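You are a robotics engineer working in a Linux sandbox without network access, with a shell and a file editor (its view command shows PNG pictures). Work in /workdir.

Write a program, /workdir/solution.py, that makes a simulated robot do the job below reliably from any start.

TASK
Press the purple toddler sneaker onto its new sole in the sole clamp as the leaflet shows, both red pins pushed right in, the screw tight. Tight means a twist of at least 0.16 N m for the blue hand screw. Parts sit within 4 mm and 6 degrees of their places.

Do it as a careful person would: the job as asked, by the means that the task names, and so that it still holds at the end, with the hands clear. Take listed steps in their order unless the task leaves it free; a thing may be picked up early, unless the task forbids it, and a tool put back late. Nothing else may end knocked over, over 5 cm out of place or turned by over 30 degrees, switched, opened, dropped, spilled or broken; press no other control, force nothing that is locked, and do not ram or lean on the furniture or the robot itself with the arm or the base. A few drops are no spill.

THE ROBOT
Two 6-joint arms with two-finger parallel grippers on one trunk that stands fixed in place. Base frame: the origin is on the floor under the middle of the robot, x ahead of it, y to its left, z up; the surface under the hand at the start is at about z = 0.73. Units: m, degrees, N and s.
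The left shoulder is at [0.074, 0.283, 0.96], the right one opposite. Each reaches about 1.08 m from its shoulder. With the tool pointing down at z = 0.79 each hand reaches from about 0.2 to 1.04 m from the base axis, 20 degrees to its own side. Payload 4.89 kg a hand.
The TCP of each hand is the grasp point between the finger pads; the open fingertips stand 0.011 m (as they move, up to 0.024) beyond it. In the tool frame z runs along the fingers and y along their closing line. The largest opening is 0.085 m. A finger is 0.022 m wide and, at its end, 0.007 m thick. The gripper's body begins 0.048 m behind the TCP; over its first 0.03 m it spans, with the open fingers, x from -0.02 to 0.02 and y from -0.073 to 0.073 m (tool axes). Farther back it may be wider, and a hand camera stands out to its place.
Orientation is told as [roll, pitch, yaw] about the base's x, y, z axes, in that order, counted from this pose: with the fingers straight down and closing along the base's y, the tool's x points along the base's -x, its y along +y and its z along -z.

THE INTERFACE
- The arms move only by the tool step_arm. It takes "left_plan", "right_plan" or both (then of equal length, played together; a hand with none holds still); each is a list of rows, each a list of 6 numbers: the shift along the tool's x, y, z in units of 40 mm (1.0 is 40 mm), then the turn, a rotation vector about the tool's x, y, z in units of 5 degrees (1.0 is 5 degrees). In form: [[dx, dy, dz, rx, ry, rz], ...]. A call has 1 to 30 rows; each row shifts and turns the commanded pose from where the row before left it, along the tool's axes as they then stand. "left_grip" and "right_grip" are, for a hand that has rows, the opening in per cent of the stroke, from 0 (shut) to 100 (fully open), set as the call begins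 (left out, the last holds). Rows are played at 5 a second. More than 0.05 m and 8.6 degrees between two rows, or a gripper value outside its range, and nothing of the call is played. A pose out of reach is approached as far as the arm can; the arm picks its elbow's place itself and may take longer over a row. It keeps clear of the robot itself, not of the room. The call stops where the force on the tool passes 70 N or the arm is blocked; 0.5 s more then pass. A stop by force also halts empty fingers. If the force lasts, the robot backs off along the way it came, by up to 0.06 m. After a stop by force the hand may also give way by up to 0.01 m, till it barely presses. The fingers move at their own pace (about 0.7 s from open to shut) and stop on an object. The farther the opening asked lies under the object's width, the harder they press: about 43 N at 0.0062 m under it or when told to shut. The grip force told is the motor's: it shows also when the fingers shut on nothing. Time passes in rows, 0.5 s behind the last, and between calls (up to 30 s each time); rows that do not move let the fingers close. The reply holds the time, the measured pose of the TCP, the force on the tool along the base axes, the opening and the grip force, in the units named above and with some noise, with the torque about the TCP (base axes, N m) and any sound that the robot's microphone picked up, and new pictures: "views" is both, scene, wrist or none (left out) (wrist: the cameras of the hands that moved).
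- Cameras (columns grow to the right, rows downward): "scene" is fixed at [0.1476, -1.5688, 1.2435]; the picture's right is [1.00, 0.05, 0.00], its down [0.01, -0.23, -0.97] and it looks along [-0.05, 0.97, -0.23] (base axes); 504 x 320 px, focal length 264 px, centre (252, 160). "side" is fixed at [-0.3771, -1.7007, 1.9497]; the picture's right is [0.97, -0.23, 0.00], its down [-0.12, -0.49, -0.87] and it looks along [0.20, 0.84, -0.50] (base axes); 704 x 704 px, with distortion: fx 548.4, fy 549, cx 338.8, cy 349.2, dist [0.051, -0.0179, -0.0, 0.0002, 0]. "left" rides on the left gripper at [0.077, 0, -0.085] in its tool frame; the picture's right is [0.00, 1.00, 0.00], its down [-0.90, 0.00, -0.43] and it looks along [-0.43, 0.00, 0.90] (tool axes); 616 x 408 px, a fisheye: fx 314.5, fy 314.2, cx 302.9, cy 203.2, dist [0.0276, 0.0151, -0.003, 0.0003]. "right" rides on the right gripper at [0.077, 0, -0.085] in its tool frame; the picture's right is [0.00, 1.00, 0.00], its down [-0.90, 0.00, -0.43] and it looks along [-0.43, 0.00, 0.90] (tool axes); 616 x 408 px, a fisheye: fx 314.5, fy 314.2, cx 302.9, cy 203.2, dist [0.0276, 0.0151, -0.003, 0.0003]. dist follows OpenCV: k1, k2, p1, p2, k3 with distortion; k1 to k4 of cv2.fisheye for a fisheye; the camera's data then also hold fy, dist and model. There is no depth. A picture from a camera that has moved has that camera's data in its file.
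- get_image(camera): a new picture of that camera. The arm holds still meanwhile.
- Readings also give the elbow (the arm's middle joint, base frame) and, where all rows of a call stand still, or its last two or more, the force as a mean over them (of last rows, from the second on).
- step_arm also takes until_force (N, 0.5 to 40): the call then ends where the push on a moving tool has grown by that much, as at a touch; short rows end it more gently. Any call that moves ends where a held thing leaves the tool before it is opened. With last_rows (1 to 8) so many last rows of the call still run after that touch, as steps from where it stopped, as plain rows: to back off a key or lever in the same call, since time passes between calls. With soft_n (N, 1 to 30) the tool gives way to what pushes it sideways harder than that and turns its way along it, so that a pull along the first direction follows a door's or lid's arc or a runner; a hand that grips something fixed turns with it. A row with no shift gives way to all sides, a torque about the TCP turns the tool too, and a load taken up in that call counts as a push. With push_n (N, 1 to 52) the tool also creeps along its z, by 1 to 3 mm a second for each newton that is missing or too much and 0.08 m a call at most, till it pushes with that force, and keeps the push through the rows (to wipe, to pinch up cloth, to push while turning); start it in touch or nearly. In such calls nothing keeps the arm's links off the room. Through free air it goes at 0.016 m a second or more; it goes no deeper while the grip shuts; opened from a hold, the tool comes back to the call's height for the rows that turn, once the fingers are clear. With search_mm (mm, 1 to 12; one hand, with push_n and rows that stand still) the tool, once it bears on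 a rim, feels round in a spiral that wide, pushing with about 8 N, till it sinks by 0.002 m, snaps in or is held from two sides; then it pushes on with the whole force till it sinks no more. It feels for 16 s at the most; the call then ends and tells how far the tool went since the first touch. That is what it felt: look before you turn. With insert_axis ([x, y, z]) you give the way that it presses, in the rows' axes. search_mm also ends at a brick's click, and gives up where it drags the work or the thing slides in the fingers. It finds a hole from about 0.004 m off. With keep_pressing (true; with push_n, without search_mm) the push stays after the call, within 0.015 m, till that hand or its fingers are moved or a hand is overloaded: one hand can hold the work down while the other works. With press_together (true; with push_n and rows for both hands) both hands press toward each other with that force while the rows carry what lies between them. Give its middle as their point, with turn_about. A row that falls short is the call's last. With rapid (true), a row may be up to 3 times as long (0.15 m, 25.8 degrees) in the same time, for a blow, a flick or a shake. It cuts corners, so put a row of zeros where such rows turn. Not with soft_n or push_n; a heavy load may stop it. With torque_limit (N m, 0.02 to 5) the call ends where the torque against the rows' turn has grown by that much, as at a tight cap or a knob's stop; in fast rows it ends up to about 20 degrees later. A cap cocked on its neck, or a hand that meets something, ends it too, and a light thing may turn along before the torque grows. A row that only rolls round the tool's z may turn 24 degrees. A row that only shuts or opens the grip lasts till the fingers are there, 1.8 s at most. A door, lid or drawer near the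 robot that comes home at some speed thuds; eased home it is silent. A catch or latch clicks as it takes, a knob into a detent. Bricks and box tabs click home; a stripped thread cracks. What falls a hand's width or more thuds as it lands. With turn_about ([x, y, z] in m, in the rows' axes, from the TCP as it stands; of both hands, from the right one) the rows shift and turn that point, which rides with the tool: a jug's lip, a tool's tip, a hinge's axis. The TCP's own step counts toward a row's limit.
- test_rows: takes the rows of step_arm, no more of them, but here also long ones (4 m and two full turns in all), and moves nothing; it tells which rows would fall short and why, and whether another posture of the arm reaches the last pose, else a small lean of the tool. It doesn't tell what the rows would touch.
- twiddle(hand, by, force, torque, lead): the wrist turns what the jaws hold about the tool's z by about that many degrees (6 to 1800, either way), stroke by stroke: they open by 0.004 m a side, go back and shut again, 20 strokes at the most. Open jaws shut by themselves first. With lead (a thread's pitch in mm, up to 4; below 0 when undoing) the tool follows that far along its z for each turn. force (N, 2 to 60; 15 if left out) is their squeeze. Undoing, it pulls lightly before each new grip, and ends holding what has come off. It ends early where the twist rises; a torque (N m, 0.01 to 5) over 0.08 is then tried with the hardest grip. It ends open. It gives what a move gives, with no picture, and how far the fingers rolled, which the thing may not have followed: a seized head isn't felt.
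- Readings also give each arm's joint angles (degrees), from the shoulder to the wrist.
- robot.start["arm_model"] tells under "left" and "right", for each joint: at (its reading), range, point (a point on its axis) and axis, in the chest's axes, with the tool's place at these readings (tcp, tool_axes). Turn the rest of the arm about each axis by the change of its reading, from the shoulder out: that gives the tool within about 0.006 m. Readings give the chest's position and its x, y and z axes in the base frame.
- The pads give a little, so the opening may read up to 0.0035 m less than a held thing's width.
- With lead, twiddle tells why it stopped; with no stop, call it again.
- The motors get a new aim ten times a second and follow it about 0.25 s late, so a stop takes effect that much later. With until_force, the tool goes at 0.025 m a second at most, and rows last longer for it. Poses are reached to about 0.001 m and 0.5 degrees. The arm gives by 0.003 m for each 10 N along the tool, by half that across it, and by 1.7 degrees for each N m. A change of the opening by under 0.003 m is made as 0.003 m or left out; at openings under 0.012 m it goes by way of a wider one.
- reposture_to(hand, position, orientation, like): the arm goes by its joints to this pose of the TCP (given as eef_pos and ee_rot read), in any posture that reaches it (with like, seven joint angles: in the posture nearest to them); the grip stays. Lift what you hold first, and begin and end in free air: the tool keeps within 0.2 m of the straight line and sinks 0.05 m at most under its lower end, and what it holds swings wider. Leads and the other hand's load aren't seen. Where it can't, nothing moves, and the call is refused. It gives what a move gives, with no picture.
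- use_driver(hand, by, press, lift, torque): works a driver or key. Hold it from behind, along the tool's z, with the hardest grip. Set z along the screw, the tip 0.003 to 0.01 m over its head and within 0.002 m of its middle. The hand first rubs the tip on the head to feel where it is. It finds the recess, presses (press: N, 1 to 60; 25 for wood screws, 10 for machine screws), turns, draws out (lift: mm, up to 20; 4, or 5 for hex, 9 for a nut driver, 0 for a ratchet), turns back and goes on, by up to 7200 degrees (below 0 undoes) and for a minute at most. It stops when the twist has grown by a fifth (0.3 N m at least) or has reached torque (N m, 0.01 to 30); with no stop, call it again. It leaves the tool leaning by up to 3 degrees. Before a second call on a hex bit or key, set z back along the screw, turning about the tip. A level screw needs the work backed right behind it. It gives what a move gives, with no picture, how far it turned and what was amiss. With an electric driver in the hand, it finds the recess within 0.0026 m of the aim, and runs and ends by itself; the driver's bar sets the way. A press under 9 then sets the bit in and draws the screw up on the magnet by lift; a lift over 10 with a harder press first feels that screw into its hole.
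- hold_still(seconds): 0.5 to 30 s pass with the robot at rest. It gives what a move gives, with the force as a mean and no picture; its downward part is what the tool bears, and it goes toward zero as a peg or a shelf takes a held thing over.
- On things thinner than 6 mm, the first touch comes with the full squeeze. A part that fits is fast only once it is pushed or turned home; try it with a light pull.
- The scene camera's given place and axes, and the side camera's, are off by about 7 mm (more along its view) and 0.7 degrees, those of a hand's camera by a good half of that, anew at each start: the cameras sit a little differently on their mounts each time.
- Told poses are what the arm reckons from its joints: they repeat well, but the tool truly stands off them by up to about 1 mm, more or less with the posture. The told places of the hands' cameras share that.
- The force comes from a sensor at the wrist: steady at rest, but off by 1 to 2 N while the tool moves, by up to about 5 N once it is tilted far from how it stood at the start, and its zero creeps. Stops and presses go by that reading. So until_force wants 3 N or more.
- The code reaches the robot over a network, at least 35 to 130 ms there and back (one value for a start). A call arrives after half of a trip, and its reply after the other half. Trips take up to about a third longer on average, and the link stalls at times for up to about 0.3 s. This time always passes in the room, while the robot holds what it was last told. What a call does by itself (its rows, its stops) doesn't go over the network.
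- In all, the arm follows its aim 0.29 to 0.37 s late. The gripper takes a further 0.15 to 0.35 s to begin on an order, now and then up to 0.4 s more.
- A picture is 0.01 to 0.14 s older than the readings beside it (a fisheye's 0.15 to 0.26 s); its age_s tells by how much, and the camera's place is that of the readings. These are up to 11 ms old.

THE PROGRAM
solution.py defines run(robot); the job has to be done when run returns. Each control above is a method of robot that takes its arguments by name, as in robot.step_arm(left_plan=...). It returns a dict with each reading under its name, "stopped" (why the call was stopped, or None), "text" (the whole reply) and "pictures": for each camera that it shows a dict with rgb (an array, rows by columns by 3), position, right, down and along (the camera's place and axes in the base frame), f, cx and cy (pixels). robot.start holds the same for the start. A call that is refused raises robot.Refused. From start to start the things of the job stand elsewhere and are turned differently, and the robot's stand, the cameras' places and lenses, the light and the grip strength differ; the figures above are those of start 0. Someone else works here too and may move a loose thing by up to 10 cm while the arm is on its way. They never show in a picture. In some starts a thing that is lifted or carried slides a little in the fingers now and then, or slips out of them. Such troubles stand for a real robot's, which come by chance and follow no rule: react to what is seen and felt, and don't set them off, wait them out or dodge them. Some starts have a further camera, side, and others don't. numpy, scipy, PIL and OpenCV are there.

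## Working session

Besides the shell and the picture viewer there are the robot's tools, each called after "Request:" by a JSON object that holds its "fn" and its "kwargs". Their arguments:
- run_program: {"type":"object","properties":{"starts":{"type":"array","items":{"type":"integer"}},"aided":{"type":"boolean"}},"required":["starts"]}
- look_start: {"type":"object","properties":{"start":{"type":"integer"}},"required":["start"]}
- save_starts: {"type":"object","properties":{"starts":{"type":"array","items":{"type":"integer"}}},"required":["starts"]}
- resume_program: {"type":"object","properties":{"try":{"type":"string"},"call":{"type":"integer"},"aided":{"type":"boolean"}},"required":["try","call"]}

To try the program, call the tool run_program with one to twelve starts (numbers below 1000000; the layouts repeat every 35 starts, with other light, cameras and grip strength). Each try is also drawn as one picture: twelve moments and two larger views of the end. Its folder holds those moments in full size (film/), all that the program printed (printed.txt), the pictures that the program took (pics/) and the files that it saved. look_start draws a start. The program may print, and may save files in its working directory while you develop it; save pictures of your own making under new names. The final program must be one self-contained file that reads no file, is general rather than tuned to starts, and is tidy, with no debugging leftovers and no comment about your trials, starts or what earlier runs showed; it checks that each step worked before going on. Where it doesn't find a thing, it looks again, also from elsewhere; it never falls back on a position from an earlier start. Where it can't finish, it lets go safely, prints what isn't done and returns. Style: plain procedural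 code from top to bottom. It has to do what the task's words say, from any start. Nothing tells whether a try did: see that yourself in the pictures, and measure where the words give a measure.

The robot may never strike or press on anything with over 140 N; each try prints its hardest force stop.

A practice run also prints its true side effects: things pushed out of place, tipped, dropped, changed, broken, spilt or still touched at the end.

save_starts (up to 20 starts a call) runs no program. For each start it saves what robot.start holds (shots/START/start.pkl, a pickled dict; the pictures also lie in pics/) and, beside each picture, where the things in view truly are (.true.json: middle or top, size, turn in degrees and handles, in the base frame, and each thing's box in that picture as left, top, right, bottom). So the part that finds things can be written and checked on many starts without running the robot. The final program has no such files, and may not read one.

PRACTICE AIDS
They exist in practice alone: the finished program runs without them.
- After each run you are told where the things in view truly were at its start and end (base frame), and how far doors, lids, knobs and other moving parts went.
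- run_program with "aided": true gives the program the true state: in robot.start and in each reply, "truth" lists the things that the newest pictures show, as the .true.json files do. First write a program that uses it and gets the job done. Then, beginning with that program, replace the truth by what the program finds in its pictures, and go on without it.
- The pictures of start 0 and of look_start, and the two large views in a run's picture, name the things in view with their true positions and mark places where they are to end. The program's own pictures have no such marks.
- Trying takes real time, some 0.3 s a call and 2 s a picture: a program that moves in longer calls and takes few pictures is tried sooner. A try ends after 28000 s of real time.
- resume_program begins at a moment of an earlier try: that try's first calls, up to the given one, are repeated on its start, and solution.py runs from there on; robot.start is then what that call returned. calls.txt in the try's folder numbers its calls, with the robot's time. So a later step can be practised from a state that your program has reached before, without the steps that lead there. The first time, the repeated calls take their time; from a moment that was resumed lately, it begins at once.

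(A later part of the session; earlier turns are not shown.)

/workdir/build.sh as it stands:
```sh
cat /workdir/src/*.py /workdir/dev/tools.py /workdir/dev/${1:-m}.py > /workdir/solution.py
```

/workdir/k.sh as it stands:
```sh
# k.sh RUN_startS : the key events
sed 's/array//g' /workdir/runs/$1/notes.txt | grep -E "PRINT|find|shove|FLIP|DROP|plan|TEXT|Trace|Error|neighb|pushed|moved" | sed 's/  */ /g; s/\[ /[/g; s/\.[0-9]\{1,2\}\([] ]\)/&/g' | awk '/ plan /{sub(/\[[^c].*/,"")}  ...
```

Request:
{"fn": "run_program", "kwargs": {"starts": [48,49,50,51,53,54,55,56], "aided": true}}

```text
start 48: the program ran to its end; ended at 2363 s after 785 calls; force stops 0; side effects: none; picture: runs/027_start48/film.png
truly, at the start (base frame, m): shaped foam pad middle [0.959, 0.288, 0.735], turned -82.0 degrees; small white sole middle [0.8, 0.135, 0.735], turned 0.0 degrees; purple toddler sneaker middle [0.753, -0.287, 0.758], turned -10.0 degrees; wooden pressing block middle [0.652, -0.164, 0.765], turned -31.0 degrees; cross beam middle [0.746, -0.075, 0.745], turned -90.0 degrees; red lock pin middle [0.759, 0.234, 0.739], turned -107.0 degrees; red lock pin middle [0.686, -0.034, 0.739], turned -19.0 degrees; blue hand screw middle [0.776, -0.378, 0.742], turned 92.0 degrees; left cream footbed middle [0.875, -0.56, 0.734], turned 0.0 degrees; small polishing brush middle [0.74, 0.415, 0.741], turned 0.0 degrees
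truly, at the end (base frame, m): shaped foam pad middle [0.86, -0.069, 0.751], turned -91.0 degrees; small white sole middle [0.86, -0.07, 0.761], turned -90.0 degrees; purple toddler sneaker middle [0.861, -0.071, 0.794], turned -91.0 degrees; wooden pressing block middle [0.86, -0.029, 0.809], turned 90.0 degrees; cross beam middle [0.86, -0.07, 0.869], turned -90.0 degrees; red lock pin middle [0.856, 0.05, 0.865], turned -90.0 degrees; red lock pin middle [0.855, -0.19, 0.865], turned -90.0 degrees; blue hand screw middle [0.86, -0.029, 0.881], turned 66.0 degrees; blue kit box right front ear middle [0.702, 0.531, 0.731], turned to -0.0 degrees (shut 90.0, open 0.0); blue kit box inner wall middle [0.653, 0.65, 0.731], turned to 0.0 degrees (shut 90.0, open 0.0); small polishing brush middle [0.74, 0.415, 0.741], turned 0.0 degrees; blue kit box wall top middle [0.678, 0.65, 0.731], turned to -0.0 degrees (shut 90.0, open 0.0); blue kit box front wall middle [0.704, 0.65, 0.731], turned to -0.0 degrees (shut 90.0, open 0.0); blue kit box right side middle [0.793, 0.531, 0.731], turned to 0.0 degrees (shut 90.0, open 0.0); blue kit box middle [0.793, 0.65, 0.731], turned -90.0 degrees; blue kit box left front ear middle [0.702, 0.769, 0.731], turned to -0.0 degrees (shut 90.0, open 0.0)
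truly, parts that move: blue kit box right front ear turns from 90 (shut) to 0 (open) degrees: -0 at the start, -0 to -0 on the way, -0 at the end; blue kit box inner wall turns from 90 (shut) to 0 (open) degrees: 0 at the start, 0 to 0 on the way, 0 at the end; blue kit box wall top turns from 90 (shut) to 0 (open) degrees: -0 at the start, -0 to -0 on the way, -0 at the end; blue kit box front wall turns from 90 (shut) to 0 (open) degrees: -0 at the start, -0 to -0 on the way, -0 at the end; blue kit box right side turns from 90 (shut) to 0 (open) degrees: 0 at the start, 0 to 0 on the way, 0 at the end; blue kit box left front ear turns from 90 (shut) to 0 (open) degrees: -0 at the start, -0 to -0 on the way, -0 at the end; blue kit box right back ear turns from 90 (shut) to 0 (open) degrees: 0 at the start, 0 to 0 on the way, 0 at the end; blue kit box right lid wing turns from 90 (shut) to 0 (open) degrees: 0 at the start, 0 to 0 on the way, 0 at the end
Done: the sneaker is pressed onto its sole, both pins are in and the screw is tight.

start 49: the program ran to its end; ended at 2740 s after 744 calls; force stops 0; side effects: none; picture: runs/027_start49/film.png
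truly, at the start (base frame, m): shaped foam pad middle [0.916, 0.352, 0.735], turned -1.0 degrees; small white sole middle [0.856, 0.193, 0.735], turned -8.0 degrees; purple toddler sneaker middle [0.798, -0.278, 0.758], turned -69.0 degrees; wooden pressing block middle [0.96, -0.155, 0.765], turned 19.0 degrees; cross beam middle [0.678, -0.038, 0.745], turned 85.0 degrees; red lock pin middle [0.749, 0.056, 0.739], turned 149.0 degrees; red lock pin middle [0.659, -0.278, 0.739], turned -145.0 degrees; blue hand screw middle [0.977, -0.279, 0.742], turned 14.0 degrees
truly, at the end (base frame, m): shaped foam pad middle [0.86, -0.02, 0.751], turned -91.0 degrees; small white sole middle [0.86, -0.021, 0.761], turned -90.0 degrees; purple toddler sneaker middle [0.862, -0.02, 0.794], turned -89.0 degrees; wooden pressing block middle [0.86, 0.022, 0.809], turned 89.0 degrees; cross beam middle [0.861, -0.02, 0.869], turned -90.0 degrees; red lock pin middle [0.748, 0.002, 0.744], turned -28.0 degrees; red lock pin middle [0.856, -0.14, 0.864], turned 90.0 degrees; blue hand screw middle [0.977, -0.279, 0.742], turned 14.0 degrees; small polishing brush middle [0.74, 0.465, 0.741], turned 0.0 degrees; blue kit box right front ear middle [0.702, 0.581, 0.731], turned to -0.0 degrees (shut 90.0, open 0.0); blue kit box inner wall middle [0.653, 0.7, 0.731], turned to 0.0 degrees (shut 90.0, open 0.0); blue kit box wall top middle [0.678, 0.7, 0.731], turned to -0.0 degrees (shut 90.0, open 0.0); blue kit box front wall middle [0.704, 0.7, 0.731], turned to -0.0 degrees (shut 90.0, open 0.0); blue kit box right side middle [0.793, 0.581, 0.731], turned to 0.0 degrees (shut 90.0, open 0.0)
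truly, parts that move: blue kit box right front ear turns from 90 (shut) to 0 (open) degrees: -0 at the start, -0 to -0 on the way, -0 at the end; blue kit box inner wall turns from 90 (shut) to 0 (open) degrees: 0 at the start, 0 to 0 on the way, 0 at the end; blue kit box wall top turns from 90 (shut) to 0 (open) degrees: -0 at the start, -0 to -0 on the way, -0 at the end; blue kit box front wall turns from 90 (shut) to 0 (open) degrees: -0 at the start, -0 to -0 on the way, -0 at the end; blue kit box right side turns from 90 (shut) to 0 (open) degrees: 0 at the start, 0 to 0 on the way, 0 at the end; blue kit box right back ear turns from 90 (shut) to 0 (open) degrees: 0 at the start, 0 to 0 on the way, 0 at the end; blue kit box right lid wing turns from 90 (shut) to 0 (open) degrees: 0 at the start, 0 to 0 on the way, 0 at the end; blue kit box back wall turns from 90 (shut) to 0 (open) degrees: -0 at the start, -0 to -0 on the way, -0 at the end
Not done: the second pin could not be put in its place

start 50: the program ran to its end; ended at 1644 s after 546 calls; force stops 0; side effects: none; picture: runs/027_start50/film.png
truly, at the start (base frame, m): shaped foam pad middle [0.909, 0.417, 0.735], turned 18.0 degrees; small white sole middle [0.807, 0.174, 0.735], turned 7.0 degrees; purple toddler sneaker middle [0.766, -0.21, 0.758], turned 173.0 degrees; wooden pressing block middle [0.736, -0.313, 0.765], turned -48.0 degrees; cross beam middle [0.808, 0.268, 0.745], turned 174.0 degrees; red lock pin middle [0.646, 0.18, 0.739], turned 3.0 degrees; red lock pin middle [0.7, -0.037, 0.739], turned -142.0 degrees; blue hand screw middle [0.989, -0.143, 0.742], turned 173.0 degrees
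truly, at the end (base frame, m): shaped foam pad middle [0.861, -0.02, 0.751], turned -90.0 degrees; small white sole middle [0.861, -0.02, 0.761], turned -90.0 degrees; purple toddler sneaker middle [0.861, -0.02, 0.794], turned -91.0 degrees; wooden pressing block middle [0.858, 0.02, 0.809], turned -89.0 degrees; cross beam middle [0.86, -0.019, 0.869], turned -90.0 degrees; red lock pin middle [0.855, 0.101, 0.865], turned 90.0 degrees; red lock pin middle [0.855, -0.139, 0.865], turned -90.0 degrees; blue hand screw middle [0.86, 0.022, 0.881], turned 70.0 degrees; small polishing brush middle [0.74, 0.465, 0.741], turned 0.0 degrees; blue kit box right front ear middle [0.702, 0.581, 0.731], turned to -0.0 degrees (shut 90.0, open 0.0); blue kit box inner wall middle [0.653, 0.7, 0.731], turned to 0.0 degrees (shut 90.0, open 0.0); blue kit box wall top middle [0.678, 0.7, 0.731], turned to -0.0 degrees (shut 90.0, open 0.0); blue kit box front wall middle [0.704, 0.7, 0.731], turned to -0.0 degrees (shut 90.0, open 0.0); blue kit box right side middle [0.793, 0.581, 0.731], turned to 0.0 degrees (shut 90.0, open 0.0)
truly, parts that move: blue kit box right front ear turns from 90 (shut) to 0 (open) degrees: -0 at the start, -0 to -0 on the way, -0 at the end; blue kit box inner wall turns from 90 (shut) to 0 (open) degrees: 0 at the start, 0 to 0 on the way, 0 at the end; blue kit box wall top turns from 90 (shut) to 0 (open) degrees: -0 at the start, -0 to -0 on the way, -0 at the end; blue kit box front wall turns from 90 (shut) to 0 (open) degrees: -0 at the start, -0 to -0 on the way, -0 at the end; blue kit box right side turns from 90 (shut) to 0 (open) degrees: 0 at the start, 0 to 0 on the way, 0 at the end; blue kit box right back ear turns from 90 (shut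) to 0 (open) degrees: 0 at the start, 0 to 0 on the way, 0 at the end; blue kit box right lid wing turns from 90 (shut) to 0 (open) degrees: 0 at the start, 0 to 0 on the way, 0 at the end; blue kit box back wall turns from 90 (shut) to 0 (open) degrees: -0 at the start, -0 to -0 on the way, -0 at the end
Done: the sneaker is pressed onto its sole, both pins are in and the screw is tight.

start 51: the program ran to its end; ended at 2950 s after 812 calls; force stops 0; side effects: none; picture: runs/027_start51/film.png
truly, at the start (base frame, m): shaped foam pad middle [0.856, 0.342, 0.735], turned -178.0 degrees; small white sole middle [0.882, 0.2, 0.735], turned -8.0 degrees; purple toddler sneaker middle [0.788, -0.213, 0.758], turned 2.0 degrees; wooden pressing block middle [0.962, -0.134, 0.765], turned 95.0 degrees; cross beam middle [0.74, -0.019, 0.745], turned -82.0 degrees; red lock pin middle [0.652, -0.056, 0.739], turned -118.0 degrees; red lock pin middle [0.662, -0.358, 0.739], turned -154.0 degrees; blue hand screw middle [0.777, -0.319, 0.742], turned 67.0 degrees; left cream footbed middle [0.875, -0.51, 0.734], turned 0.0 degrees; left cork midsole middle [0.875, -0.608, 0.736], turned 0.0 degrees
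truly, at the end (base frame, m): shaped foam pad middle [0.86, -0.019, 0.751], turned -91.0 degrees; small white sole middle [0.861, -0.021, 0.761], turned -90.0 degrees; purple toddler sneaker middle [0.86, -0.02, 0.794], turned -91.0 degrees; wooden pressing block middle [0.857, 0.02, 0.809], turned 89.0 degrees; cross beam middle [0.861, -0.02, 0.869], turned -90.0 degrees; red lock pin middle [0.779, 0.017, 0.744], turned -35.0 degrees; red lock pin middle [0.856, -0.14, 0.864], turned 90.0 degrees; blue hand screw middle [0.78, -0.32, 0.742], turned 66.0 degrees; small polishing brush middle [0.74, 0.465, 0.741], turned 0.0 degrees; blue kit box right front ear middle [0.702, 0.581, 0.731], turned to -0.0 degrees (shut 90.0, open 0.0); blue kit box inner wall middle [0.653, 0.7, 0.731], turned to 0.0 degrees (shut 90.0, open 0.0); blue kit box right side middle [0.793, 0.581, 0.731], turned to 0.0 degrees (shut 90.0, open 0.0)
truly, parts that move: blue kit box right front ear turns from 90 (shut) to 0 (open) degrees: -0 at the start, -0 to -0 on the way, -0 at the end; blue kit box inner wall turns from 90 (shut) to 0 (open) degrees: 0 at the start, 0 to 0 on the way, 0 at the end; blue kit box wall top turns from 90 (shut) to 0 (open) degrees: -0 at the start, -0 to -0 on the way, -0 at the end; blue kit box front wall turns from 90 (shut) to 0 (open) degrees: -0 at the start, -0 to -0 on the way, -0 at the end; blue kit box right side turns from 90 (shut) to 0 (open) degrees: 0 at the start, 0 to 0 on the way, 0 at the end; blue kit box right back ear turns from 90 (shut) to 0 (open) degrees: 0 at the start, 0 to 0 on the way, 0 at the end; blue kit box right lid wing turns from 90 (shut) to 0 (open) degrees: 0 at the start, 0 to 0 on the way, 0 at the end; blue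 kit box back wall turns from 90 (shut) to 0 (open) degrees: -0 at the start, -0 to -0 on the way, -0 at the end
Not done: the second pin could not be put in its place

start 53: the program ran to its end; ended at 1911 s after 500 calls; force stops 1, the hardest at 70 N; side effects: none; picture: runs/027_start53/film.png
truly, at the start (base frame, m): shaped foam pad middle [0.73, 0.271, 0.735], turned 6.0 degrees; small white sole middle [0.747, 0.173, 0.735], turned 2.0 degrees; purple toddler sneaker middle [0.794, -0.246, 0.758], turned 2.0 degrees; wooden pressing block middle [0.684, -0.094, 0.765], turned -22.0 degrees; cross beam middle [0.757, -0.017, 0.745], turned -92.0 degrees; red lock pin middle [0.652, 0.036, 0.739], turned 82.0 degrees; red lock pin middle [0.697, -0.347, 0.739], turned 62.0 degrees; blue hand screw middle [0.864, -0.358, 0.742], turned -125.0 degrees
truly, at the end (base frame, m): shaped foam pad middle [0.862, -0.019, 0.751], turned -90.0 degrees; small white sole middle [0.861, -0.02, 0.761], turned -90.0 degrees; purple toddler sneaker middle [0.86, -0.02, 0.794], turned -91.0 degrees; wooden pressing block middle [0.859, 0.02, 0.809], turned 91.0 degrees; cross beam middle [0.752, -0.022, 0.742], turned -90.0 degrees; red lock pin middle [0.652, 0.035, 0.739], turned 82.0 degrees; red lock pin middle [0.697, -0.347, 0.739], turned 62.0 degrees; blue hand screw middle [0.864, -0.358, 0.742], turned -125.0 degrees; small polishing brush middle [0.74, 0.465, 0.741], turned 0.0 degrees; blue kit box right front ear middle [0.702, 0.581, 0.731], turned to -0.0 degrees (shut 90.0, open 0.0); blue kit box inner wall middle [0.653, 0.7, 0.731], turned to 0.0 degrees (shut 90.0, open 0.0); blue kit box wall top middle [0.678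, 0.7, 0.731], turned to -0.0 degrees (shut 90.0, open 0.0); blue kit box front wall middle [0.704, 0.7, 0.731], turned to -0.0 degrees (shut 90.0, open 0.0); blue kit box right side middle [0.793, 0.581, 0.731], turned to 0.0 degrees (shut 90.0, open 0.0)
truly, parts that move: blue kit box right front ear turns from 90 (shut) to 0 (open) degrees: -0 at the start, -0 to -0 on the way, -0 at the end; blue kit box inner wall turns from 90 (shut) to 0 (open) degrees: 0 at the start, 0 to 0 on the way, 0 at the end; blue kit box wall top turns from 90 (shut) to 0 (open) degrees: -0 at the start, -0 to -0 on the way, -0 at the end; blue kit box front wall turns from 90 (shut) to 0 (open) degrees: -0 at the start, -0 to -0 on the way, -0 at the end; blue kit box right side turns from 90 (shut) to 0 (open) degrees: 0 at the start, 0 to 0 on the way, 0 at the end; blue kit box right back ear turns from 90 (shut) to 0 (open) degrees: 0 at the start, 0 to 0 on the way, 0 at the end; blue kit box right lid wing turns from 90 (shut) to 0 (open) degrees: 0 at the start, 0 to 0 on the way, 0 at the end
Not done: the beam could not be put in its place

start 54: the program ran to its end; ended at 1789 s after 494 calls; force stops 0; side effects: none; picture: runs/027_start54/film.png
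truly, at the start (base frame, m): shaped foam pad middle [0.756, 0.332, 0.735], turned 95.0 degrees; small white sole middle [0.854, 0.179, 0.735], turned 173.0 degrees; purple toddler sneaker middle [0.721, -0.261, 0.758], turned -175.0 degrees; wooden pressing block middle [0.864, -0.229, 0.765], turned -54.0 degrees; cross beam middle [0.728, -0.031, 0.745], turned 92.0 degrees; red lock pin middle [0.688, 0.157, 0.739], turned 174.0 degrees; red lock pin middle [0.649, -0.016, 0.739], turned 80.0 degrees; blue hand screw middle [1.047, -0.305, 0.742], turned 177.0 degrees
truly, at the end (base frame, m): shaped foam pad middle [0.861, -0.021, 0.751], turned -90.0 degrees; small white sole middle [0.86, -0.02, 0.761], turned -91.0 degrees; purple toddler sneaker middle [0.86, -0.018, 0.794], turned -92.0 degrees; wooden pressing block middle [0.858, 0.021, 0.809], turned 87.0 degrees; cross beam middle [0.86, -0.02, 0.869], turned -90.0 degrees; red lock pin middle [0.688, 0.157, 0.739], turned 174.0 degrees; red lock pin middle [0.72, -0.035, 0.744], turned -90.0 degrees; blue hand screw middle [1.047, -0.305, 0.742], turned 177.0 degrees; small polishing brush middle [0.74, 0.465, 0.741], turned 0.0 degrees; blue kit box right side middle [0.793, 0.581, 0.731], turned to 0.0 degrees (shut 90.0, open 0.0)
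truly, parts that move: blue kit box right front ear turns from 90 (shut) to 0 (open) degrees: -0 at the start, -0 to -0 on the way, -0 at the end; blue kit box inner wall turns from 90 (shut) to 0 (open) degrees: 0 at the start, 0 to 0 on the way, 0 at the end; blue kit box wall top turns from 90 (shut) to 0 (open) degrees: -0 at the start, -0 to -0 on the way, -0 at the end; blue kit box front wall turns from 90 (shut) to 0 (open) degrees: -0 at the start, -0 to -0 on the way, -0 at the end; blue kit box right side turns from 90 (shut) to 0 (open) degrees: 0 at the start, 0 to 0 on the way, 0 at the end; blue kit box right back ear turns from 90 (shut) to 0 (open) degrees: 0 at the start, 0 to 0 on the way, 0 at the end; blue kit box right lid wing turns from 90 (shut) to 0 (open) degrees: 0 at the start, 0 to 0 on the way, 0 at the end; blue kit box back wall turns from 90 (shut) to 0 (open) degrees: -0 at the start, -0 to -0 on the way, -0 at the end
Not done: the first pin could not be put in its place

start 55: the program ran to its end; ended at 2464 s after 685 calls; force stops 0; side effects: none; picture: runs/027_start55/film.png
truly, at the start (base frame, m): shaped foam pad middle [0.911, 0.361, 0.735], turned -108.0 degrees; small white sole middle [0.909, 0.165, 0.735], turned -10.0 degrees; purple toddler sneaker middle [0.768, -0.232, 0.758], turned -1.0 degrees; wooden pressing block middle [0.927, -0.207, 0.765], turned 107.0 degrees; cross beam middle [0.68, 0.057, 0.745], turned 97.0 degrees; red lock pin middle [0.77, 0.038, 0.739], turned -26.0 degrees; red lock pin middle [0.783, -0.123, 0.739], turned -158.0 degrees; blue hand screw middle [1.035, -0.337, 0.742], turned -91.0 degrees; small polishing brush middle [0.74, 0.465, 0.741],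 turned 0.0 degrees
truly, at the end (base frame, m): shaped foam pad middle [0.861, -0.019, 0.751], turned -89.0 degrees; small white sole middle [0.861, -0.02, 0.761], turned -90.0 degrees; purple toddler sneaker middle [0.862, -0.02, 0.794], turned -89.0 degrees; wooden pressing block middle [0.86, 0.02, 0.809], turned 91.0 degrees; cross beam middle [0.86, -0.02, 0.869], turned -90.0 degrees; red lock pin middle [0.856, -0.14, 0.864], turned -90.0 degrees; red lock pin middle [0.769, 0.067, 0.744], turned -179.0 degrees; blue hand screw middle [1.035, -0.337, 0.742], turned -91.0 degrees; small polishing brush middle [0.74, 0.465, 0.741], turned 0.0 degrees; blue kit box right front ear middle [0.702, 0.581, 0.731], turned to -0.0 degrees (shut 90.0, open 0.0); blue kit box inner wall middle [0.653, 0.7, 0.731], turned to 0.0 degrees (shut 90.0, open 0.0); blue kit box wall top middle [0.678, 0.7, 0.731], turned to -0.0 degrees (shut 90.0, open 0.0); blue kit box front wall middle [0.704, 0.7, 0.731], turned to -0.0 degrees (shut 90.0, open 0.0); blue kit box right side middle [0.793, 0.581, 0.731], turned to 0.0 degrees (shut 90.0, open 0.0)
truly, parts that move: blue kit box right front ear turns from 90 (shut) to 0 (open) degrees: -0 at the start, -0 to -0 on the way, -0 at the end; blue kit box inner wall turns from 90 (shut) to 0 (open) degrees: 0 at the start, 0 to 0 on the way, 0 at the end; blue kit box wall top turns from 90 (shut) to 0 (open) degrees: -0 at the start, -0 to -0 on the way, -0 at the end; blue kit box front wall turns from 90 (shut) to 0 (open) degrees: -0 at the start, -0 to -0 on the way, -0 at the end; blue kit box right side turns from 90 (shut) to 0 (open) degrees: 0 at the start, 0 to 0 on the way, 0 at the end; blue kit box right back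 ear turns from 90 (shut) to 0 (open) degrees: 0 at the start, 0 to 0 on the way, 0 at the end; blue kit box right lid wing turns from 90 (shut) to 0 (open) degrees: 0 at the start, 0 to 0 on the way, 0 at the end; blue kit box back wall turns from 90 (shut) to 0 (open) degrees: -0 at the start, -0 to -0 on the way, -0 at the end
Not done: the second pin could not be put in its place

start 56: the program ran to its end; ended at 1137 s after 273 calls; force stops 1, the hardest at 70 N; side effects: none; picture: runs/027_start56/film.png
truly, at the start (base frame, m): shaped foam pad middle [0.783, 0.433, 0.735], turned -173.0 degrees; small white sole middle [0.819, 0.296, 0.735], turned 6.0 degrees; purple toddler sneaker middle [0.759, -0.089, 0.758], turned 84.0 degrees; wooden pressing block middle [0.964, -0.158, 0.765], turned -40.0 degrees; cross beam middle [0.673, 0.039, 0.745], turned 87.0 degrees; red lock pin middle [0.638, 0.294, 0.739], turned 79.0 degrees; red lock pin middle [0.662, -0.147, 0.739], turned 168.0 degrees; blue hand screw middle [0.83, -0.243, 0.742], turned -120.0 degrees
truly, at the end (base frame, m): shaped foam pad middle [0.86, 0.081, 0.751], turned -91.0 degrees; small white sole middle [0.86, 0.081, 0.761], turned -90.0 degrees; purple toddler sneaker middle [0.859, 0.08, 0.794], turned -91.0 degrees; wooden pressing block middle [0.969, -0.018, 0.743], turned 9.0 degrees; cross beam middle [0.673, 0.039, 0.745], turned 87.0 degrees; red lock pin middle [0.638, 0.294, 0.739], turned 79.0 degrees; red lock pin middle [0.662, -0.147, 0.739], turned 168.0 degrees; blue hand screw middle [0.83, -0.243, 0.742], turned -120.0 degrees; small polishing brush middle [0.74, 0.565, 0.741], turned 0.0 degrees; blue kit box right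 front ear middle [0.702, 0.681, 0.731], turned to -0.0 degrees (shut 90.0, open 0.0); blue kit box right side middle [0.793, 0.681, 0.731], turned to 0.0 degrees (shut 90.0, open 0.0)
truly, parts that move: blue kit box right front ear turns from 90 (shut) to 0 (open) degrees: -0 at the start, -0 to -0 on the way, -0 at the end; blue kit box right side turns from 90 (shut) to 0 (open) degrees: 0 at the start, 0 to 0 on the way, 0 at the end; blue kit box right back ear turns from 90 (shut) to 0 (open) degrees: 0 at the start, 0 to 0 on the way, 0 at the end; blue kit box right lid wing turns from 90 (shut) to 0 (open) degrees: 0 at the start, 0 to 0 on the way, 0 at the end; blue kit box back wall turns from 90 (shut) to 0 (open) degrees: -0 at the start, -0 to -0 on the way, -0 at the end; blue kit box front wall turns from 90 (shut) to 0 (open) degrees: -0 at the start, -0 to -0 on the way, -0 at the end
Not done: the block could not be put in its place
```

```bash
cd /workdir && sh build.sh m && for s in 56 53; do echo == $s; W=170 sh k.sh 027_start$s | tail -32 ; done
```

```text
== 56
[c125 v47] plan sneaker True False 0.60 12.00 
[c138 v50] DROP sneaker 10 35 [742.23 -45.2 788.78]
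[c140 v50] !: emulated drop wall 714 cpu 128
[c150 v53] find sneaker 0.46 [[747, -27, 758.], 124.0, 0]
[c150 v53] plan sneaker True False 1.78 12.00 
[c178 v64] plan block True False 2.22 12.00 
[c190 v67] DROP block 26 40 [926.01 55.61 867.28]
[c192 v67] !: emulated drop wall 962 cpu 177
[c202 v70] find block 0.48 [[976, 4, 749.], 7.0, 90]
[c202 v70] shove block left [965.5 58.56 760.01] [-18. -31.18 0. ]
[c206 v70] shoved False [-18.6 -30.76 -1.41] [0.4 -0.6 0.2]
[c216 v73] find block 0.43 [[969, -18, 743.], 9.0, 90]
[c216 v73] !: neither hand can get at the block wall 1170 cpu 263
[c224 v76] find block 0.47 [[969, -18, 743.], 9.0, 90]
[c224 v76] !: neither hand can get at the block wall 1291 cpu 309
[c230 v79] find block 0.48 [[969, -18, 743.], 9.0, 90]
[c230 v79] !: neither hand can get at the block wall 1413 cpu 357
[c236 v82] find block 0.48 [[969, -18, 743.], 9.0, 90]
[c236 v82] !: neither hand can get at the block wall 1556 cpu 410
[c242 v85] find block 0.48 [[969, -18, 743.], 9.0, 90]
[c242 v85] !: neither hand can get at the block wall 1698 cpu 461
[c248 v88] find block 0.47 [[969, -18, 743.], 9.0, 90]
[c248 v88] !: neither hand can get at the block wall 1834 cpu 510
[c254 v91] find block 0.46 [[969, -18, 743.], 9.0, 90]
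[c254 v91] !: neither hand can get at the block wall 2002 cpu 562
[c260 v94] find block 0.49 [[969, -18, 743.], 9.0, 90]
[c260 v94] !: neither hand can get at the block wall 2163 cpu 612
[c266 v97] find block 0.48 [[969, -18, 743.], 9.0, 90]
[c266 v97] !: neither hand can get at the block wall 2293 cpu 661
[c272 v100] find block 0.47 [[969, -18, 743.], 9.0, 90]
[c272 v100] !: neither hand can get at the block wall 2435 cpu 710
[c272 v100] PRINT Not done: the block could not be put in its place wall 2435 cpu 710
== 53
[c324 v105] shove beam right [801.51 131.49 773.15] [0. -156. 0.]
[c330 v105] shoved False [-0.51 -153.39 -0.45] [2.9 0.4 2.2]
[c340 v108] find beam 0.43 [[866, -20, 866.], -90.0, 90]
[c340 v108] shove beam right [776.27 -124.23 761.95] [9.32 34.77 0. ]
[c342 v108] !: stopped in row 13 right hand: the force on the tool passed its limit at 70 N the readings are from after the stop
[c349 v111] find beam 0.44 [[866, -19, 866.], -90.0, 90]
[c349 v111] shove beam right [805.19 122.57 792.28] [0. -156. 0.]
[c354 v111] shoved False [-1.39 -153.77 -0.48] [1.3 -0.4 0.1]
[c364 v114] find beam 0.43 [[866, -19, 866.], -90.0, 90]
[c364 v114] shove beam right [800.35 -171.92 773.15] [0. 96. 0.]
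[c369 v114] shoved False [0.05 95.52 0.05] [3.6 -0.3 2.2]
[c378 v117] find beam 0.43 [[866, -19, 866.], -90.0, 90]
[c378 v117] shove beam right [785.66 -65.13 779.14] [18. 31.18 0. ]
[c382 v117] shoved False [18.64 29.83 0.76] [0.6 -1. 0.5]
[c392 v120] find beam 0.51 [[866, -19, 866.], -90.0, 90]
[c392 v120] plan beam False True 3.05 12.00 
[c399 v122] !: the fingers did not get round the beam wall 3314 cpu 1078
[c406 v125] find beam 0.44 [[866, -19, 866.], -90.0, 90]
[c406 v125] shove beam right [786.36 31.51 776.92] [18. -31.18 0. ]
[c410 v125] shoved False [17.84 -29.71 -0.02] [0.3 -0.3 0.9]
[c419 v128] find beam 0.49 [[866, -19, 866.], -90.0, 90]
[c419 v128] plan beam False True 4.84 12.00 
[c429 v131] !: stopped in row 6 left hand: the force on the tool changed by as much as was asked
[c444 v134] find beam 0.38 [[865, -22, 874.], -90.0, 90]
[c444 v134] shove beam right [806.15 124.04 802.83] [0. -156. 0.]
[c449 v134] shoved False [-0.15 -153.54 -0.73] [3.6 -0.3 2.5]
[c459 v137] find beam 0.42 [[863, -20, 866.], -90.0, 90]
[c459 v137] shove beam right [788.08 80.64 776.92] [9.32 -34.77 0. ]
[c463 v137] shoved False [10.12 -34.54 0.78] [0.9 -0.5 0.9]
[c472 v140] find beam 0.51 [[863, -20, 866.], -90.0, 90]
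[c472 v140] plan beam False True 3.33 12.00 
[c499 v146] PRINT Not done: the beam could not be put in its place wall 4314 cpu 1550
```

```bash
cd /workdir && for s in 54 49; do echo == $s; W=170 sh k.sh 027_start$s | tail -26 | sed 's/ wall.*//' ; done; grep -h pushed runs/027_*/notes.txt
```

```text
== 54
[c363 v112] find first pin 0.46 [[688, 157, 739.], 174.0, 0, [720, -84, 744.], -90.0, 90]
[c363 v112] shove first pin right [695.61 -70.48 757.51] [36. 0. 0.]
[c367 v112] shoved False [36.19 0.78 -0.41] [-0.3 -1.2 -0.3]
[c376 v115] find first pin 0.48 [[688, 157, 739.], 174.0, 0, [790, -94, 744.], -82.0, 90]
[c376 v115] plan first pin False False 4.08 12.00 
[c398 v121] find first pin 0.45 [[688, 157, 739.], 174.0, 0, [720, -35, 744.], -90.0, 90]
[c398 v121] shove first pin right [695.59 -20.81 757.51] [36. 0. 0.]
[c402 v121] shoved False [36.71 0.51 0.59] [-0.5 -0.6 0.1]
[c411 v124] find first pin 0.45 [[688, 157, 739.], 174.0, 0, [753, -35, 744.], -89.0, 90]
[c411 v124] shove first pin right [726.5 -63.88 757.51] [23. 39.84 0. ]
[c415 v124] shoved False [23.4 40.48 0.79] [-0.3 -1.5 0.1]
[c424 v127] find first pin 0.44 [[688, 157, 739.], 174.0, 0, [767, -23, 744.], -69.0, 90]
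[c424 v127] shove first pin right [761.59 -66.36 757.51] [0. 36. 0.]
[c428 v127] shoved False [0.61 37.36 1.09] [0. -1.9 0.2]
[c437 v130] find first pin 0.44 [[688, 157, 739.], 174.0, 0, [774, -18, 744.], -49.0, 90]
[c437 v130] shove first pin right [764.72 -48.88 757.51] [0. 46. 0.]
[c442 v130] shoved False [0.28 46.58 -0.31] [-0.5 -1.8 -0.2]
[c451 v133] find first pin 0.45 [[688, 157, 739.], 174.0, 0, [779, 8, 744.], -35.0, 90]
[c451 v133] shove first pin left [784.29 -25.54 759.18] [-18. 31.18 0. ]
[c456 v133] shoved False [-18.09 29.74 2.12] [-0.3 0.8 -0.2]
[c465 v136] find first pin 0.44 [[688, 157, 739.], 174.0, 0, [779, 18, 744.], -29.0, 90]
[c465 v136] shove first pin left [776.65 -15.16 757.51] [-11.91 44.43 0. ]
[c469 v136] shoved False [-11.65 44.66 0.19] [0.2 0.2 -0.1]
[c478 v139] find first pin 0.44 [[688, 157, 739.], 174.0, 0, [777, 41, 744.], -33.0, 90]
[c478 v139] plan first pin False False 2.00 12.00 
[c492 v142] PRINT Not done: the first pin could not be put in its place
== 49
[c611 v193] find second pin 0.42 [[756, -33, 744.], -84.0, 90, [856, -140, 864.], 90.0, 180]
[c611 v193] shove second pin right [731.3 -58.61 756.41] [23. 39.84 0. ]
[c615 v193] shoved False [23.6 40.31 0.29] [-1.4 -0.5 0.4]
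[c624 v196] find second pin 0.44 [[772, -17, 744.], -66.0, 90, [856, -140, 864.], 90.0, 180]
[c624 v196] shove second pin right [765.63 -62.42 756.41] [0. 46. 0.]
[c629 v196] shoved False [0.37 46.22 -0.11] [-0.8 0. 1.9]
[c638 v199] find second pin 0.40 [[748, 29, 744.], -62.0, 90, [856, -140, 864.], 90.0, 180]
[c638 v199] shove second pin left [710.08 40.93 756.41] [36. 0. 0.]
[c644 v199] shoved False [36.62 0.57 -0.51] [-1.8 -0.4 2.6]
[c653 v202] find second pin 0.41 [[774, 38, 744.], -59.0, 90, [856, -140, 864.], 90.0, 180]
[c653 v202] plan second pin False False 2.00 12.00 
[c675 v208] find second pin 0.45 [[721, -35, 744.], -90.0, 90, [856, -140, 864.], 90.0, 180]
[c675 v208] shove second pin right [699.49 -33.84 756.41] [31.18 18. 0. ]
[c679 v208] shoved False [31.61 18.44 0.19] [-0.6 0.2 0.4]
[c688 v211] find second pin 0.43 [[748, -20, 744.], -87.0, 90, [856, -140, 864.], 90.0, 180]
[c688 v211] shove second pin right [747.16 -68.73 756.41] [0. 36. 0.]
[c692 v211] shoved False [0.04 36.33 0.89] [-1. 0.9 0.7]
[c701 v214] find second pin 0.38 [[747, 11, 744.], -87.0, 90, [856, -140, 864.], 90.0, 180]
[c701 v214] shove second pin left [724.67 12.27 756.41] [31.18 18. 0. ]
[c706 v214] shoved False [31.23 17.73 0.09] [-1.1 -0.6 2.7]
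[c715 v217] find second pin 0.40 [[775, 26, 744.], -79.0, 90, [856, -140, 864.], 90.0, 180]
[c715 v217] plan second pin False False 2.36 12.00 
[c737 v223] find second pin 0.40 [[730, -30, 744.], -45.0, 90, [856, -140, 864.], 90.0, 180]
[c737 v223] shove second pin right [708.13 -41.39 756.41] [18. 31.18 0. ]
[c741 v223] shoved False [18.17 32.09 0.19] [-1.1 -0.5 1. ]
[c743 v223] PRINT Not done: the second pin could not be put in its place
[c581 v211]   pushed 18.58 [-0.04  0.06  1.16] [-3.4 -0.3  0.5]
[c662 v236]   pushed 5.37 [-0.08 -0.04  0.76] [-1.3  0.7  0.3]
[c548 v176]   pushed 19.38 [ 0.14 -0.1   0.43] [-5.1 -0.7  2.5]
[c362 v121]   pushed 19.40 [0.63 0.82 0.19] [-5.4  0.5  2.7]
[c421 v140]   pushed 2.69 [ 0.16  0.02 -0.41] [-3.2 -1.4 -0.6]
[c634 v202]   pushed 19.98 [0.44 0.61 1.86] [-3.5 -2.5  1.9]
[c502 v167]   pushed 19.17 [ 0.48  0.2  -0.92] [-5.6  1.7  2.1]
```

```bash
cd /workdir && python dev/finds.py 027 | awk '{print $1,$2,$3,$4,$5,$NF}' | grep -E "pin|beam|start56" | tr '\n' ';' | sed 's/027_start//g' | cut -c1-2600; echo; grep -B6 -A2 "70 N" runs/027_start56/notes.txt | sed 's/array//g' | cut -c1-170; grep "find beam" runs/027_start53/notes.txt | sed 's/array//g; s/  */ /g' | cut -c1-100
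```

```text
48 172 beam 0.59 [([0.761, 177)];48 181 beam 0.63 [([0.755, 0)];48 198 first pin 0.52 13)];48 217 second pin 0.46 1)];48 223 second pin 0.41 1)];49 137 beam 0.52 [([0.742, 89)];49 146 beam 0.61 [([0.755, 0)];49 163 first pin 0.40 180)];49 182 second pin 0.42 180)];49 188 second pin 0.46 180)];49 191 second pin 0.42 180)];49 194 second pin 0.44 180)];49 197 second pin 0.40 180)];49 200 second pin 0.41 180)];49 206 second pin 0.45 180)];49 209 second pin 0.43 180)];49 212 second pin 0.38 180)];49 215 second pin 0.40 180)];49 221 second pin 0.40 180)];50 91 beam 0.48 [([0.86, 4)];50 108 first pin 0.46 0)];50 127 second pin 0.48 10)];51 163 beam 0.60 [([0.703, 177)];51 172 beam 0.66 [([0.754, 0)];51 189 first pin 0.47 180)];51 208 second pin 0.52 179)];51 211 second pin 0.47 179)];51 214 second pin 0.44 179)];51 217 second pin 0.44 179)];51 220 second pin 0.45 179)];51 223 second pin 0.46 179)];51 229 second pin 0.44 179)];51 235 second pin 0.45 179)];51 238 second pin 0.44 179)];51 241 second pin 0.44 179)];53 103 beam 0.43 [([0.866, 90)];53 132 beam 0.38 [([0.865, 90)];54 75 beam 0.66 [([0.731, 175)];54 84 beam 0.64 [([0.754, 0)];54 101 first pin 0.39 90)];54 104 first pin 0.43 90)];54 110 first pin 0.46 90)];54 113 first pin 0.48 90)];54 119 first pin 0.45 90)];54 122 first pin 0.45 90)];54 125 first pin 0.44 90)];54 131 first pin 0.45 90)];54 134 first pin 0.44 90)];54 137 first pin 0.44 90)];55 128 beam 0.59 [([0.697, 89)];55 137 beam 0.61 [([0.684, 0)];55 154 first pin 0.46 0)];55 173 second pin 0.38 90)];55 176 second pin 0.45 90)];55 179 second pin 0.39 90)];55 185 second pin 0.48 90)];55 188 second pin 0.44 90)];55 191 second pin 0.45 90)];55 194 second pin 0.42 90)];55 197 second pin 0.44 90)];55 203 second pin 0.49 90)];55 206 second pin 0.49 90)];56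 17 pad 0.43 [([0.685, 13)];56 34 sole 0.47 [([0.84, 22)];56 51 sneaker 0.46 [([0.747, 0)];56 68 block 0.48 [([0.976, 90)];56 71 block 0.43 [([0.969, 90)];

[c324 v105] find beam 0.43 [ 825.62 -15.58 762.02 -119.08 -119.24 15.31] [(([866., -20., 866.]), -90
[c340 v108] find beam 0.43 [ 823.2 -19.17 766.73 124.23 -124.06 -7.46] [(([866., -20., 866.]), -90.0
[c349 v111] find beam 0.44 [ 822.51 -24.41 761.47 125.56 -125.69 -9.31] [(([866., -19., 866.]), -90.
[c364 v114] find beam 0.43 [ 822.35 -25.12 760.25 125.73 -125.86 -9.77] [(([866., -19., 866.]), -90.
[c378 v117] find beam 0.43 [ 822.85 -15.09 765.5 124.24 -124.06 -6.27] [(([866., -19., 866.]), -90.0
[c392 v120] find beam 0.51 [ 860.77 -18.1 877.53 -124.55 124.48 -5.96] [(([866., -19., 866.]), -90.0
[c406 v125] find beam 0.44 [ 825.4 -22.1 761.45 119.78 -119.79 -15.49] [(([866., -19., 866.]), -90.0
[c419 v128] find beam 0.49 [ 860.88 -17.71 877.7 -125.18 125.2 -4.9 ] [(([866., -19., 866.]), -90.0,
[c444 v134] find beam 0.38 [ 839.47 -23.96 780.73 121.28 -124.41 -18.93] [(([865., -22., 874.]), -90
[c459 v137] find beam 0.42 [ 823.35 -23.47 760.5 123.61 -123.72 -11.51] [(([863., -20., 866.]), -90.
[c472 v140] find beam 0.51 [ 858.13 -18.21 877.6 -125.42 125.31 -4.48] [(([863., -20., 866.]), -90.0
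```

```bash
cd /workdir && head -5 runs/027_start56/calls.txt | cut -c1-250; grep -n -i -E "limit|70 N" runs/027_start56/calls.txt | cut -c1-300; sed 's/array//g; s/  */ /g' runs/027_start56/notes.txt | sed -n 12,52p | cut -c1-150
```

```text
1 2.4 s step_arm
2 5.1 s step_arm
3 6.1 s step_arm
4 8.9 s step_arm
5 9.9 s step_arm
[c30 v13] found screw 0.34
[c30 v13] SNAP pad wall 268 cpu 58
[c30 v13] plan pad True False 1.45 12.00 [ 0. 0. -1.] [ 0. 0. -1.]
[c33 v14] pick pad left 0.37 [-0.24 0.24 0. 0. 0. -0.04] 0.37 [(([783., 433., 735.]), -173.0, 0)]
[c36 v15] between 0.35 None [-0.11 -0.15 0.21]
[c37 v15] shut 52 43.60 6.50 [-0.47 -0.25 2.27]
[c38 v16] load 0.41 0.82 [ 0.2 0.24 -0.14 -0.13 -0.3 1.15] 43.60
[c40 v16] DROP pad 13 28 [688.76 185.89 785.07]
[c42 v16] PRINT Setback: emulated drop wall 326 cpu 62
[c52 v19] find pad 0.43 [ 683.8 178.78 751.29 -8.92 -12.8 -107.97] [(([685., 181., 754.]), -109.0, 13)]
[c52 v19] plan pad True False 3.79 12.00 [ 0. -0.23 -0.97] [ 0. 0. -1.]
[c55 v20] pick pad left 0.41 [-0.48 -0.03 0.11 0.03 0.01 0.15] 0.18 [(([685., 181., 754.]), -109.0, 13)]
[c58 v21] between 0.41 None [-0.49 -0.77 0.25]
[c59 v21] shut 52 43.60 6.60 [-0.99 -0.38 2.01]
[c60 v22] load 0.35 0.82 [ 0.59 -0.22 -1.8 -0.27 -0.55 0.95] 43.60
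[c65 v24] load 0.47 0.82 [-0.43 -0.25 -0.23 -0.09 0.62 0.2 ] 43.20
[c68 v26] load 0.44 0.82 [ 0.41 0.06 0.01 -0.19 -0.03 0. ] 43.20
[c71 v26] down True [ 0.5 -0.01 -0.13] [-0.4 -0.5 0.8]
[c73 v28] load 0.48 0.82 [-0.03 -0.53 0.39 0.64 0.22 -0.13] 43.20
[c73 v28] seated [-0. -0.12 0.29 0.67 0.14 -0.21]
[c77 v30] after 0.50 [-0.48 -0.37 0.11 -0.01 -0.06 -1. ] [(([860., 81., 751.]), -91.0, 0)]
[c77 v30] SNAP sole wall 450 cpu 85
[c77 v30] plan sole True False 1.53 12.00 [-0.34 -0.02 -0.94] [ 0.01 0.34 -0.94]
[c81 v31] pick sole left 0.53 [ 0.64 -0.24 0. 0. 0. -0.08] 0.53 [(([819., 296., 735.]), 6.0, 0)]
[c84 v32] between 0.56 None [ 0.24 0.09 -0.19]
[c85 v32] shut 52 50.40 23.10 [ 0.12 -0.24 0.65]
[c86 v33] load 0.60 0.97 [-0.35 0.49 0.31 -0.02 -0.08 0.52] 50.40
[c88 v33] DROP sole 27 30 [822.09 90.48 802.43]
[c90 v33] PRINT Setback: emulated drop wall 514 cpu 93
[c100 v36] find sole 0.47 [837.11 88.54 772.07 -16.64 19.79 -87.97] [(([840., 89., 774.]), -90.0, 22)]
[c100 v36] plan sole True False 4.29 12.00 [-0.27 0.03 -0.96] [ 0. 0. -1.]
[c103 v37] pick sole left 0.53 [ 0.41 0.28 0.14 0.01 0.09 -0.21] 0.06 [(([840., 89., 774.]), -90.0, 22)]
[c106 v38] between 0.45 None [ 0.25 -0.44 0.15]
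[c107 v38] shut 52 50.80 22.00 [ 0.9 -0.79 0.74]
[c108 v39] load 0.47 0.98 [ 0.03 -0.71 -1.45 -7.07 0.21 0.12] 50.80
[c113 v41] load 0.34 0.98 [-0.37 -0.01 0.32 0.03 -0.15 -0.08] 50.80
[c116 v43] load 0.36 0.98 [ 0.27 -0.03 -0.15 -0.03 0.15 0.06] 50.80
[c119 v43] down True [-0.27 0.07 0.55] [ 0.2 -1.6 0. ]
[c121 v45] load 0.42 0.98 [-0.15 0.11 0.17 0.12 0.06 0.07] 50.80
[c121 v45] seated [-0.19 -0.36 0.84 0.14 0.01 -0.17]
[c125 v47] after 0.36 [-0.38 -0.57 0.2 -0.86 0.09 0.45] [(([860., 81., 761.]), -90.0, 0)]
```

```bash
cd /workdir && ls && wc -l src/*.py dev/*.py && cat build.sh
```

```text
build.sh
dev
finds
k.sh
mont.py
n.sh
pics
runs
shots
solution.py
src
src_v1
start0
v
    93 src/00_head.py
   139 src/05_shapes.py
   112 src/10_arm.py
    90 src/20_camera.py
   168 src/30_fit.py
   195 src/40_search.py
   351 src/50_plan.py
   376 src/60_moves.py
   203 src/70_job.py
    43 dev/ba0.py
    66 dev/base0.py
    28 dev/cover.py
    12 dev/drop.py
     9 dev/ed.py
   100 dev/env.py
    21 dev/finds.py
    17 dev/flip.py
    10 dev/kin0.py
     7 dev/lf.py
    10 dev/m.py
    22 dev/m2.py
    27 dev/md.py
    27 dev/mf.py
    15 dev/mp.py
     3 dev/pics.py
     5 dev/pin.py
    13 dev/plan_all.py
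     8 dev/r1.py
    44 dev/refine.py
    21 dev/routes.py
    11 dev/see.py
    15 dev/tfind.py
    34 dev/tools.py
    22 dev/tplan.py
    61 dev/util.py
     9 dev/zoom.py
  2387 total
cat /workdir/src/*.py /workdir/dev/tools.py /workdir/dev/${1:-m}.py > /workdir/solution.py
```

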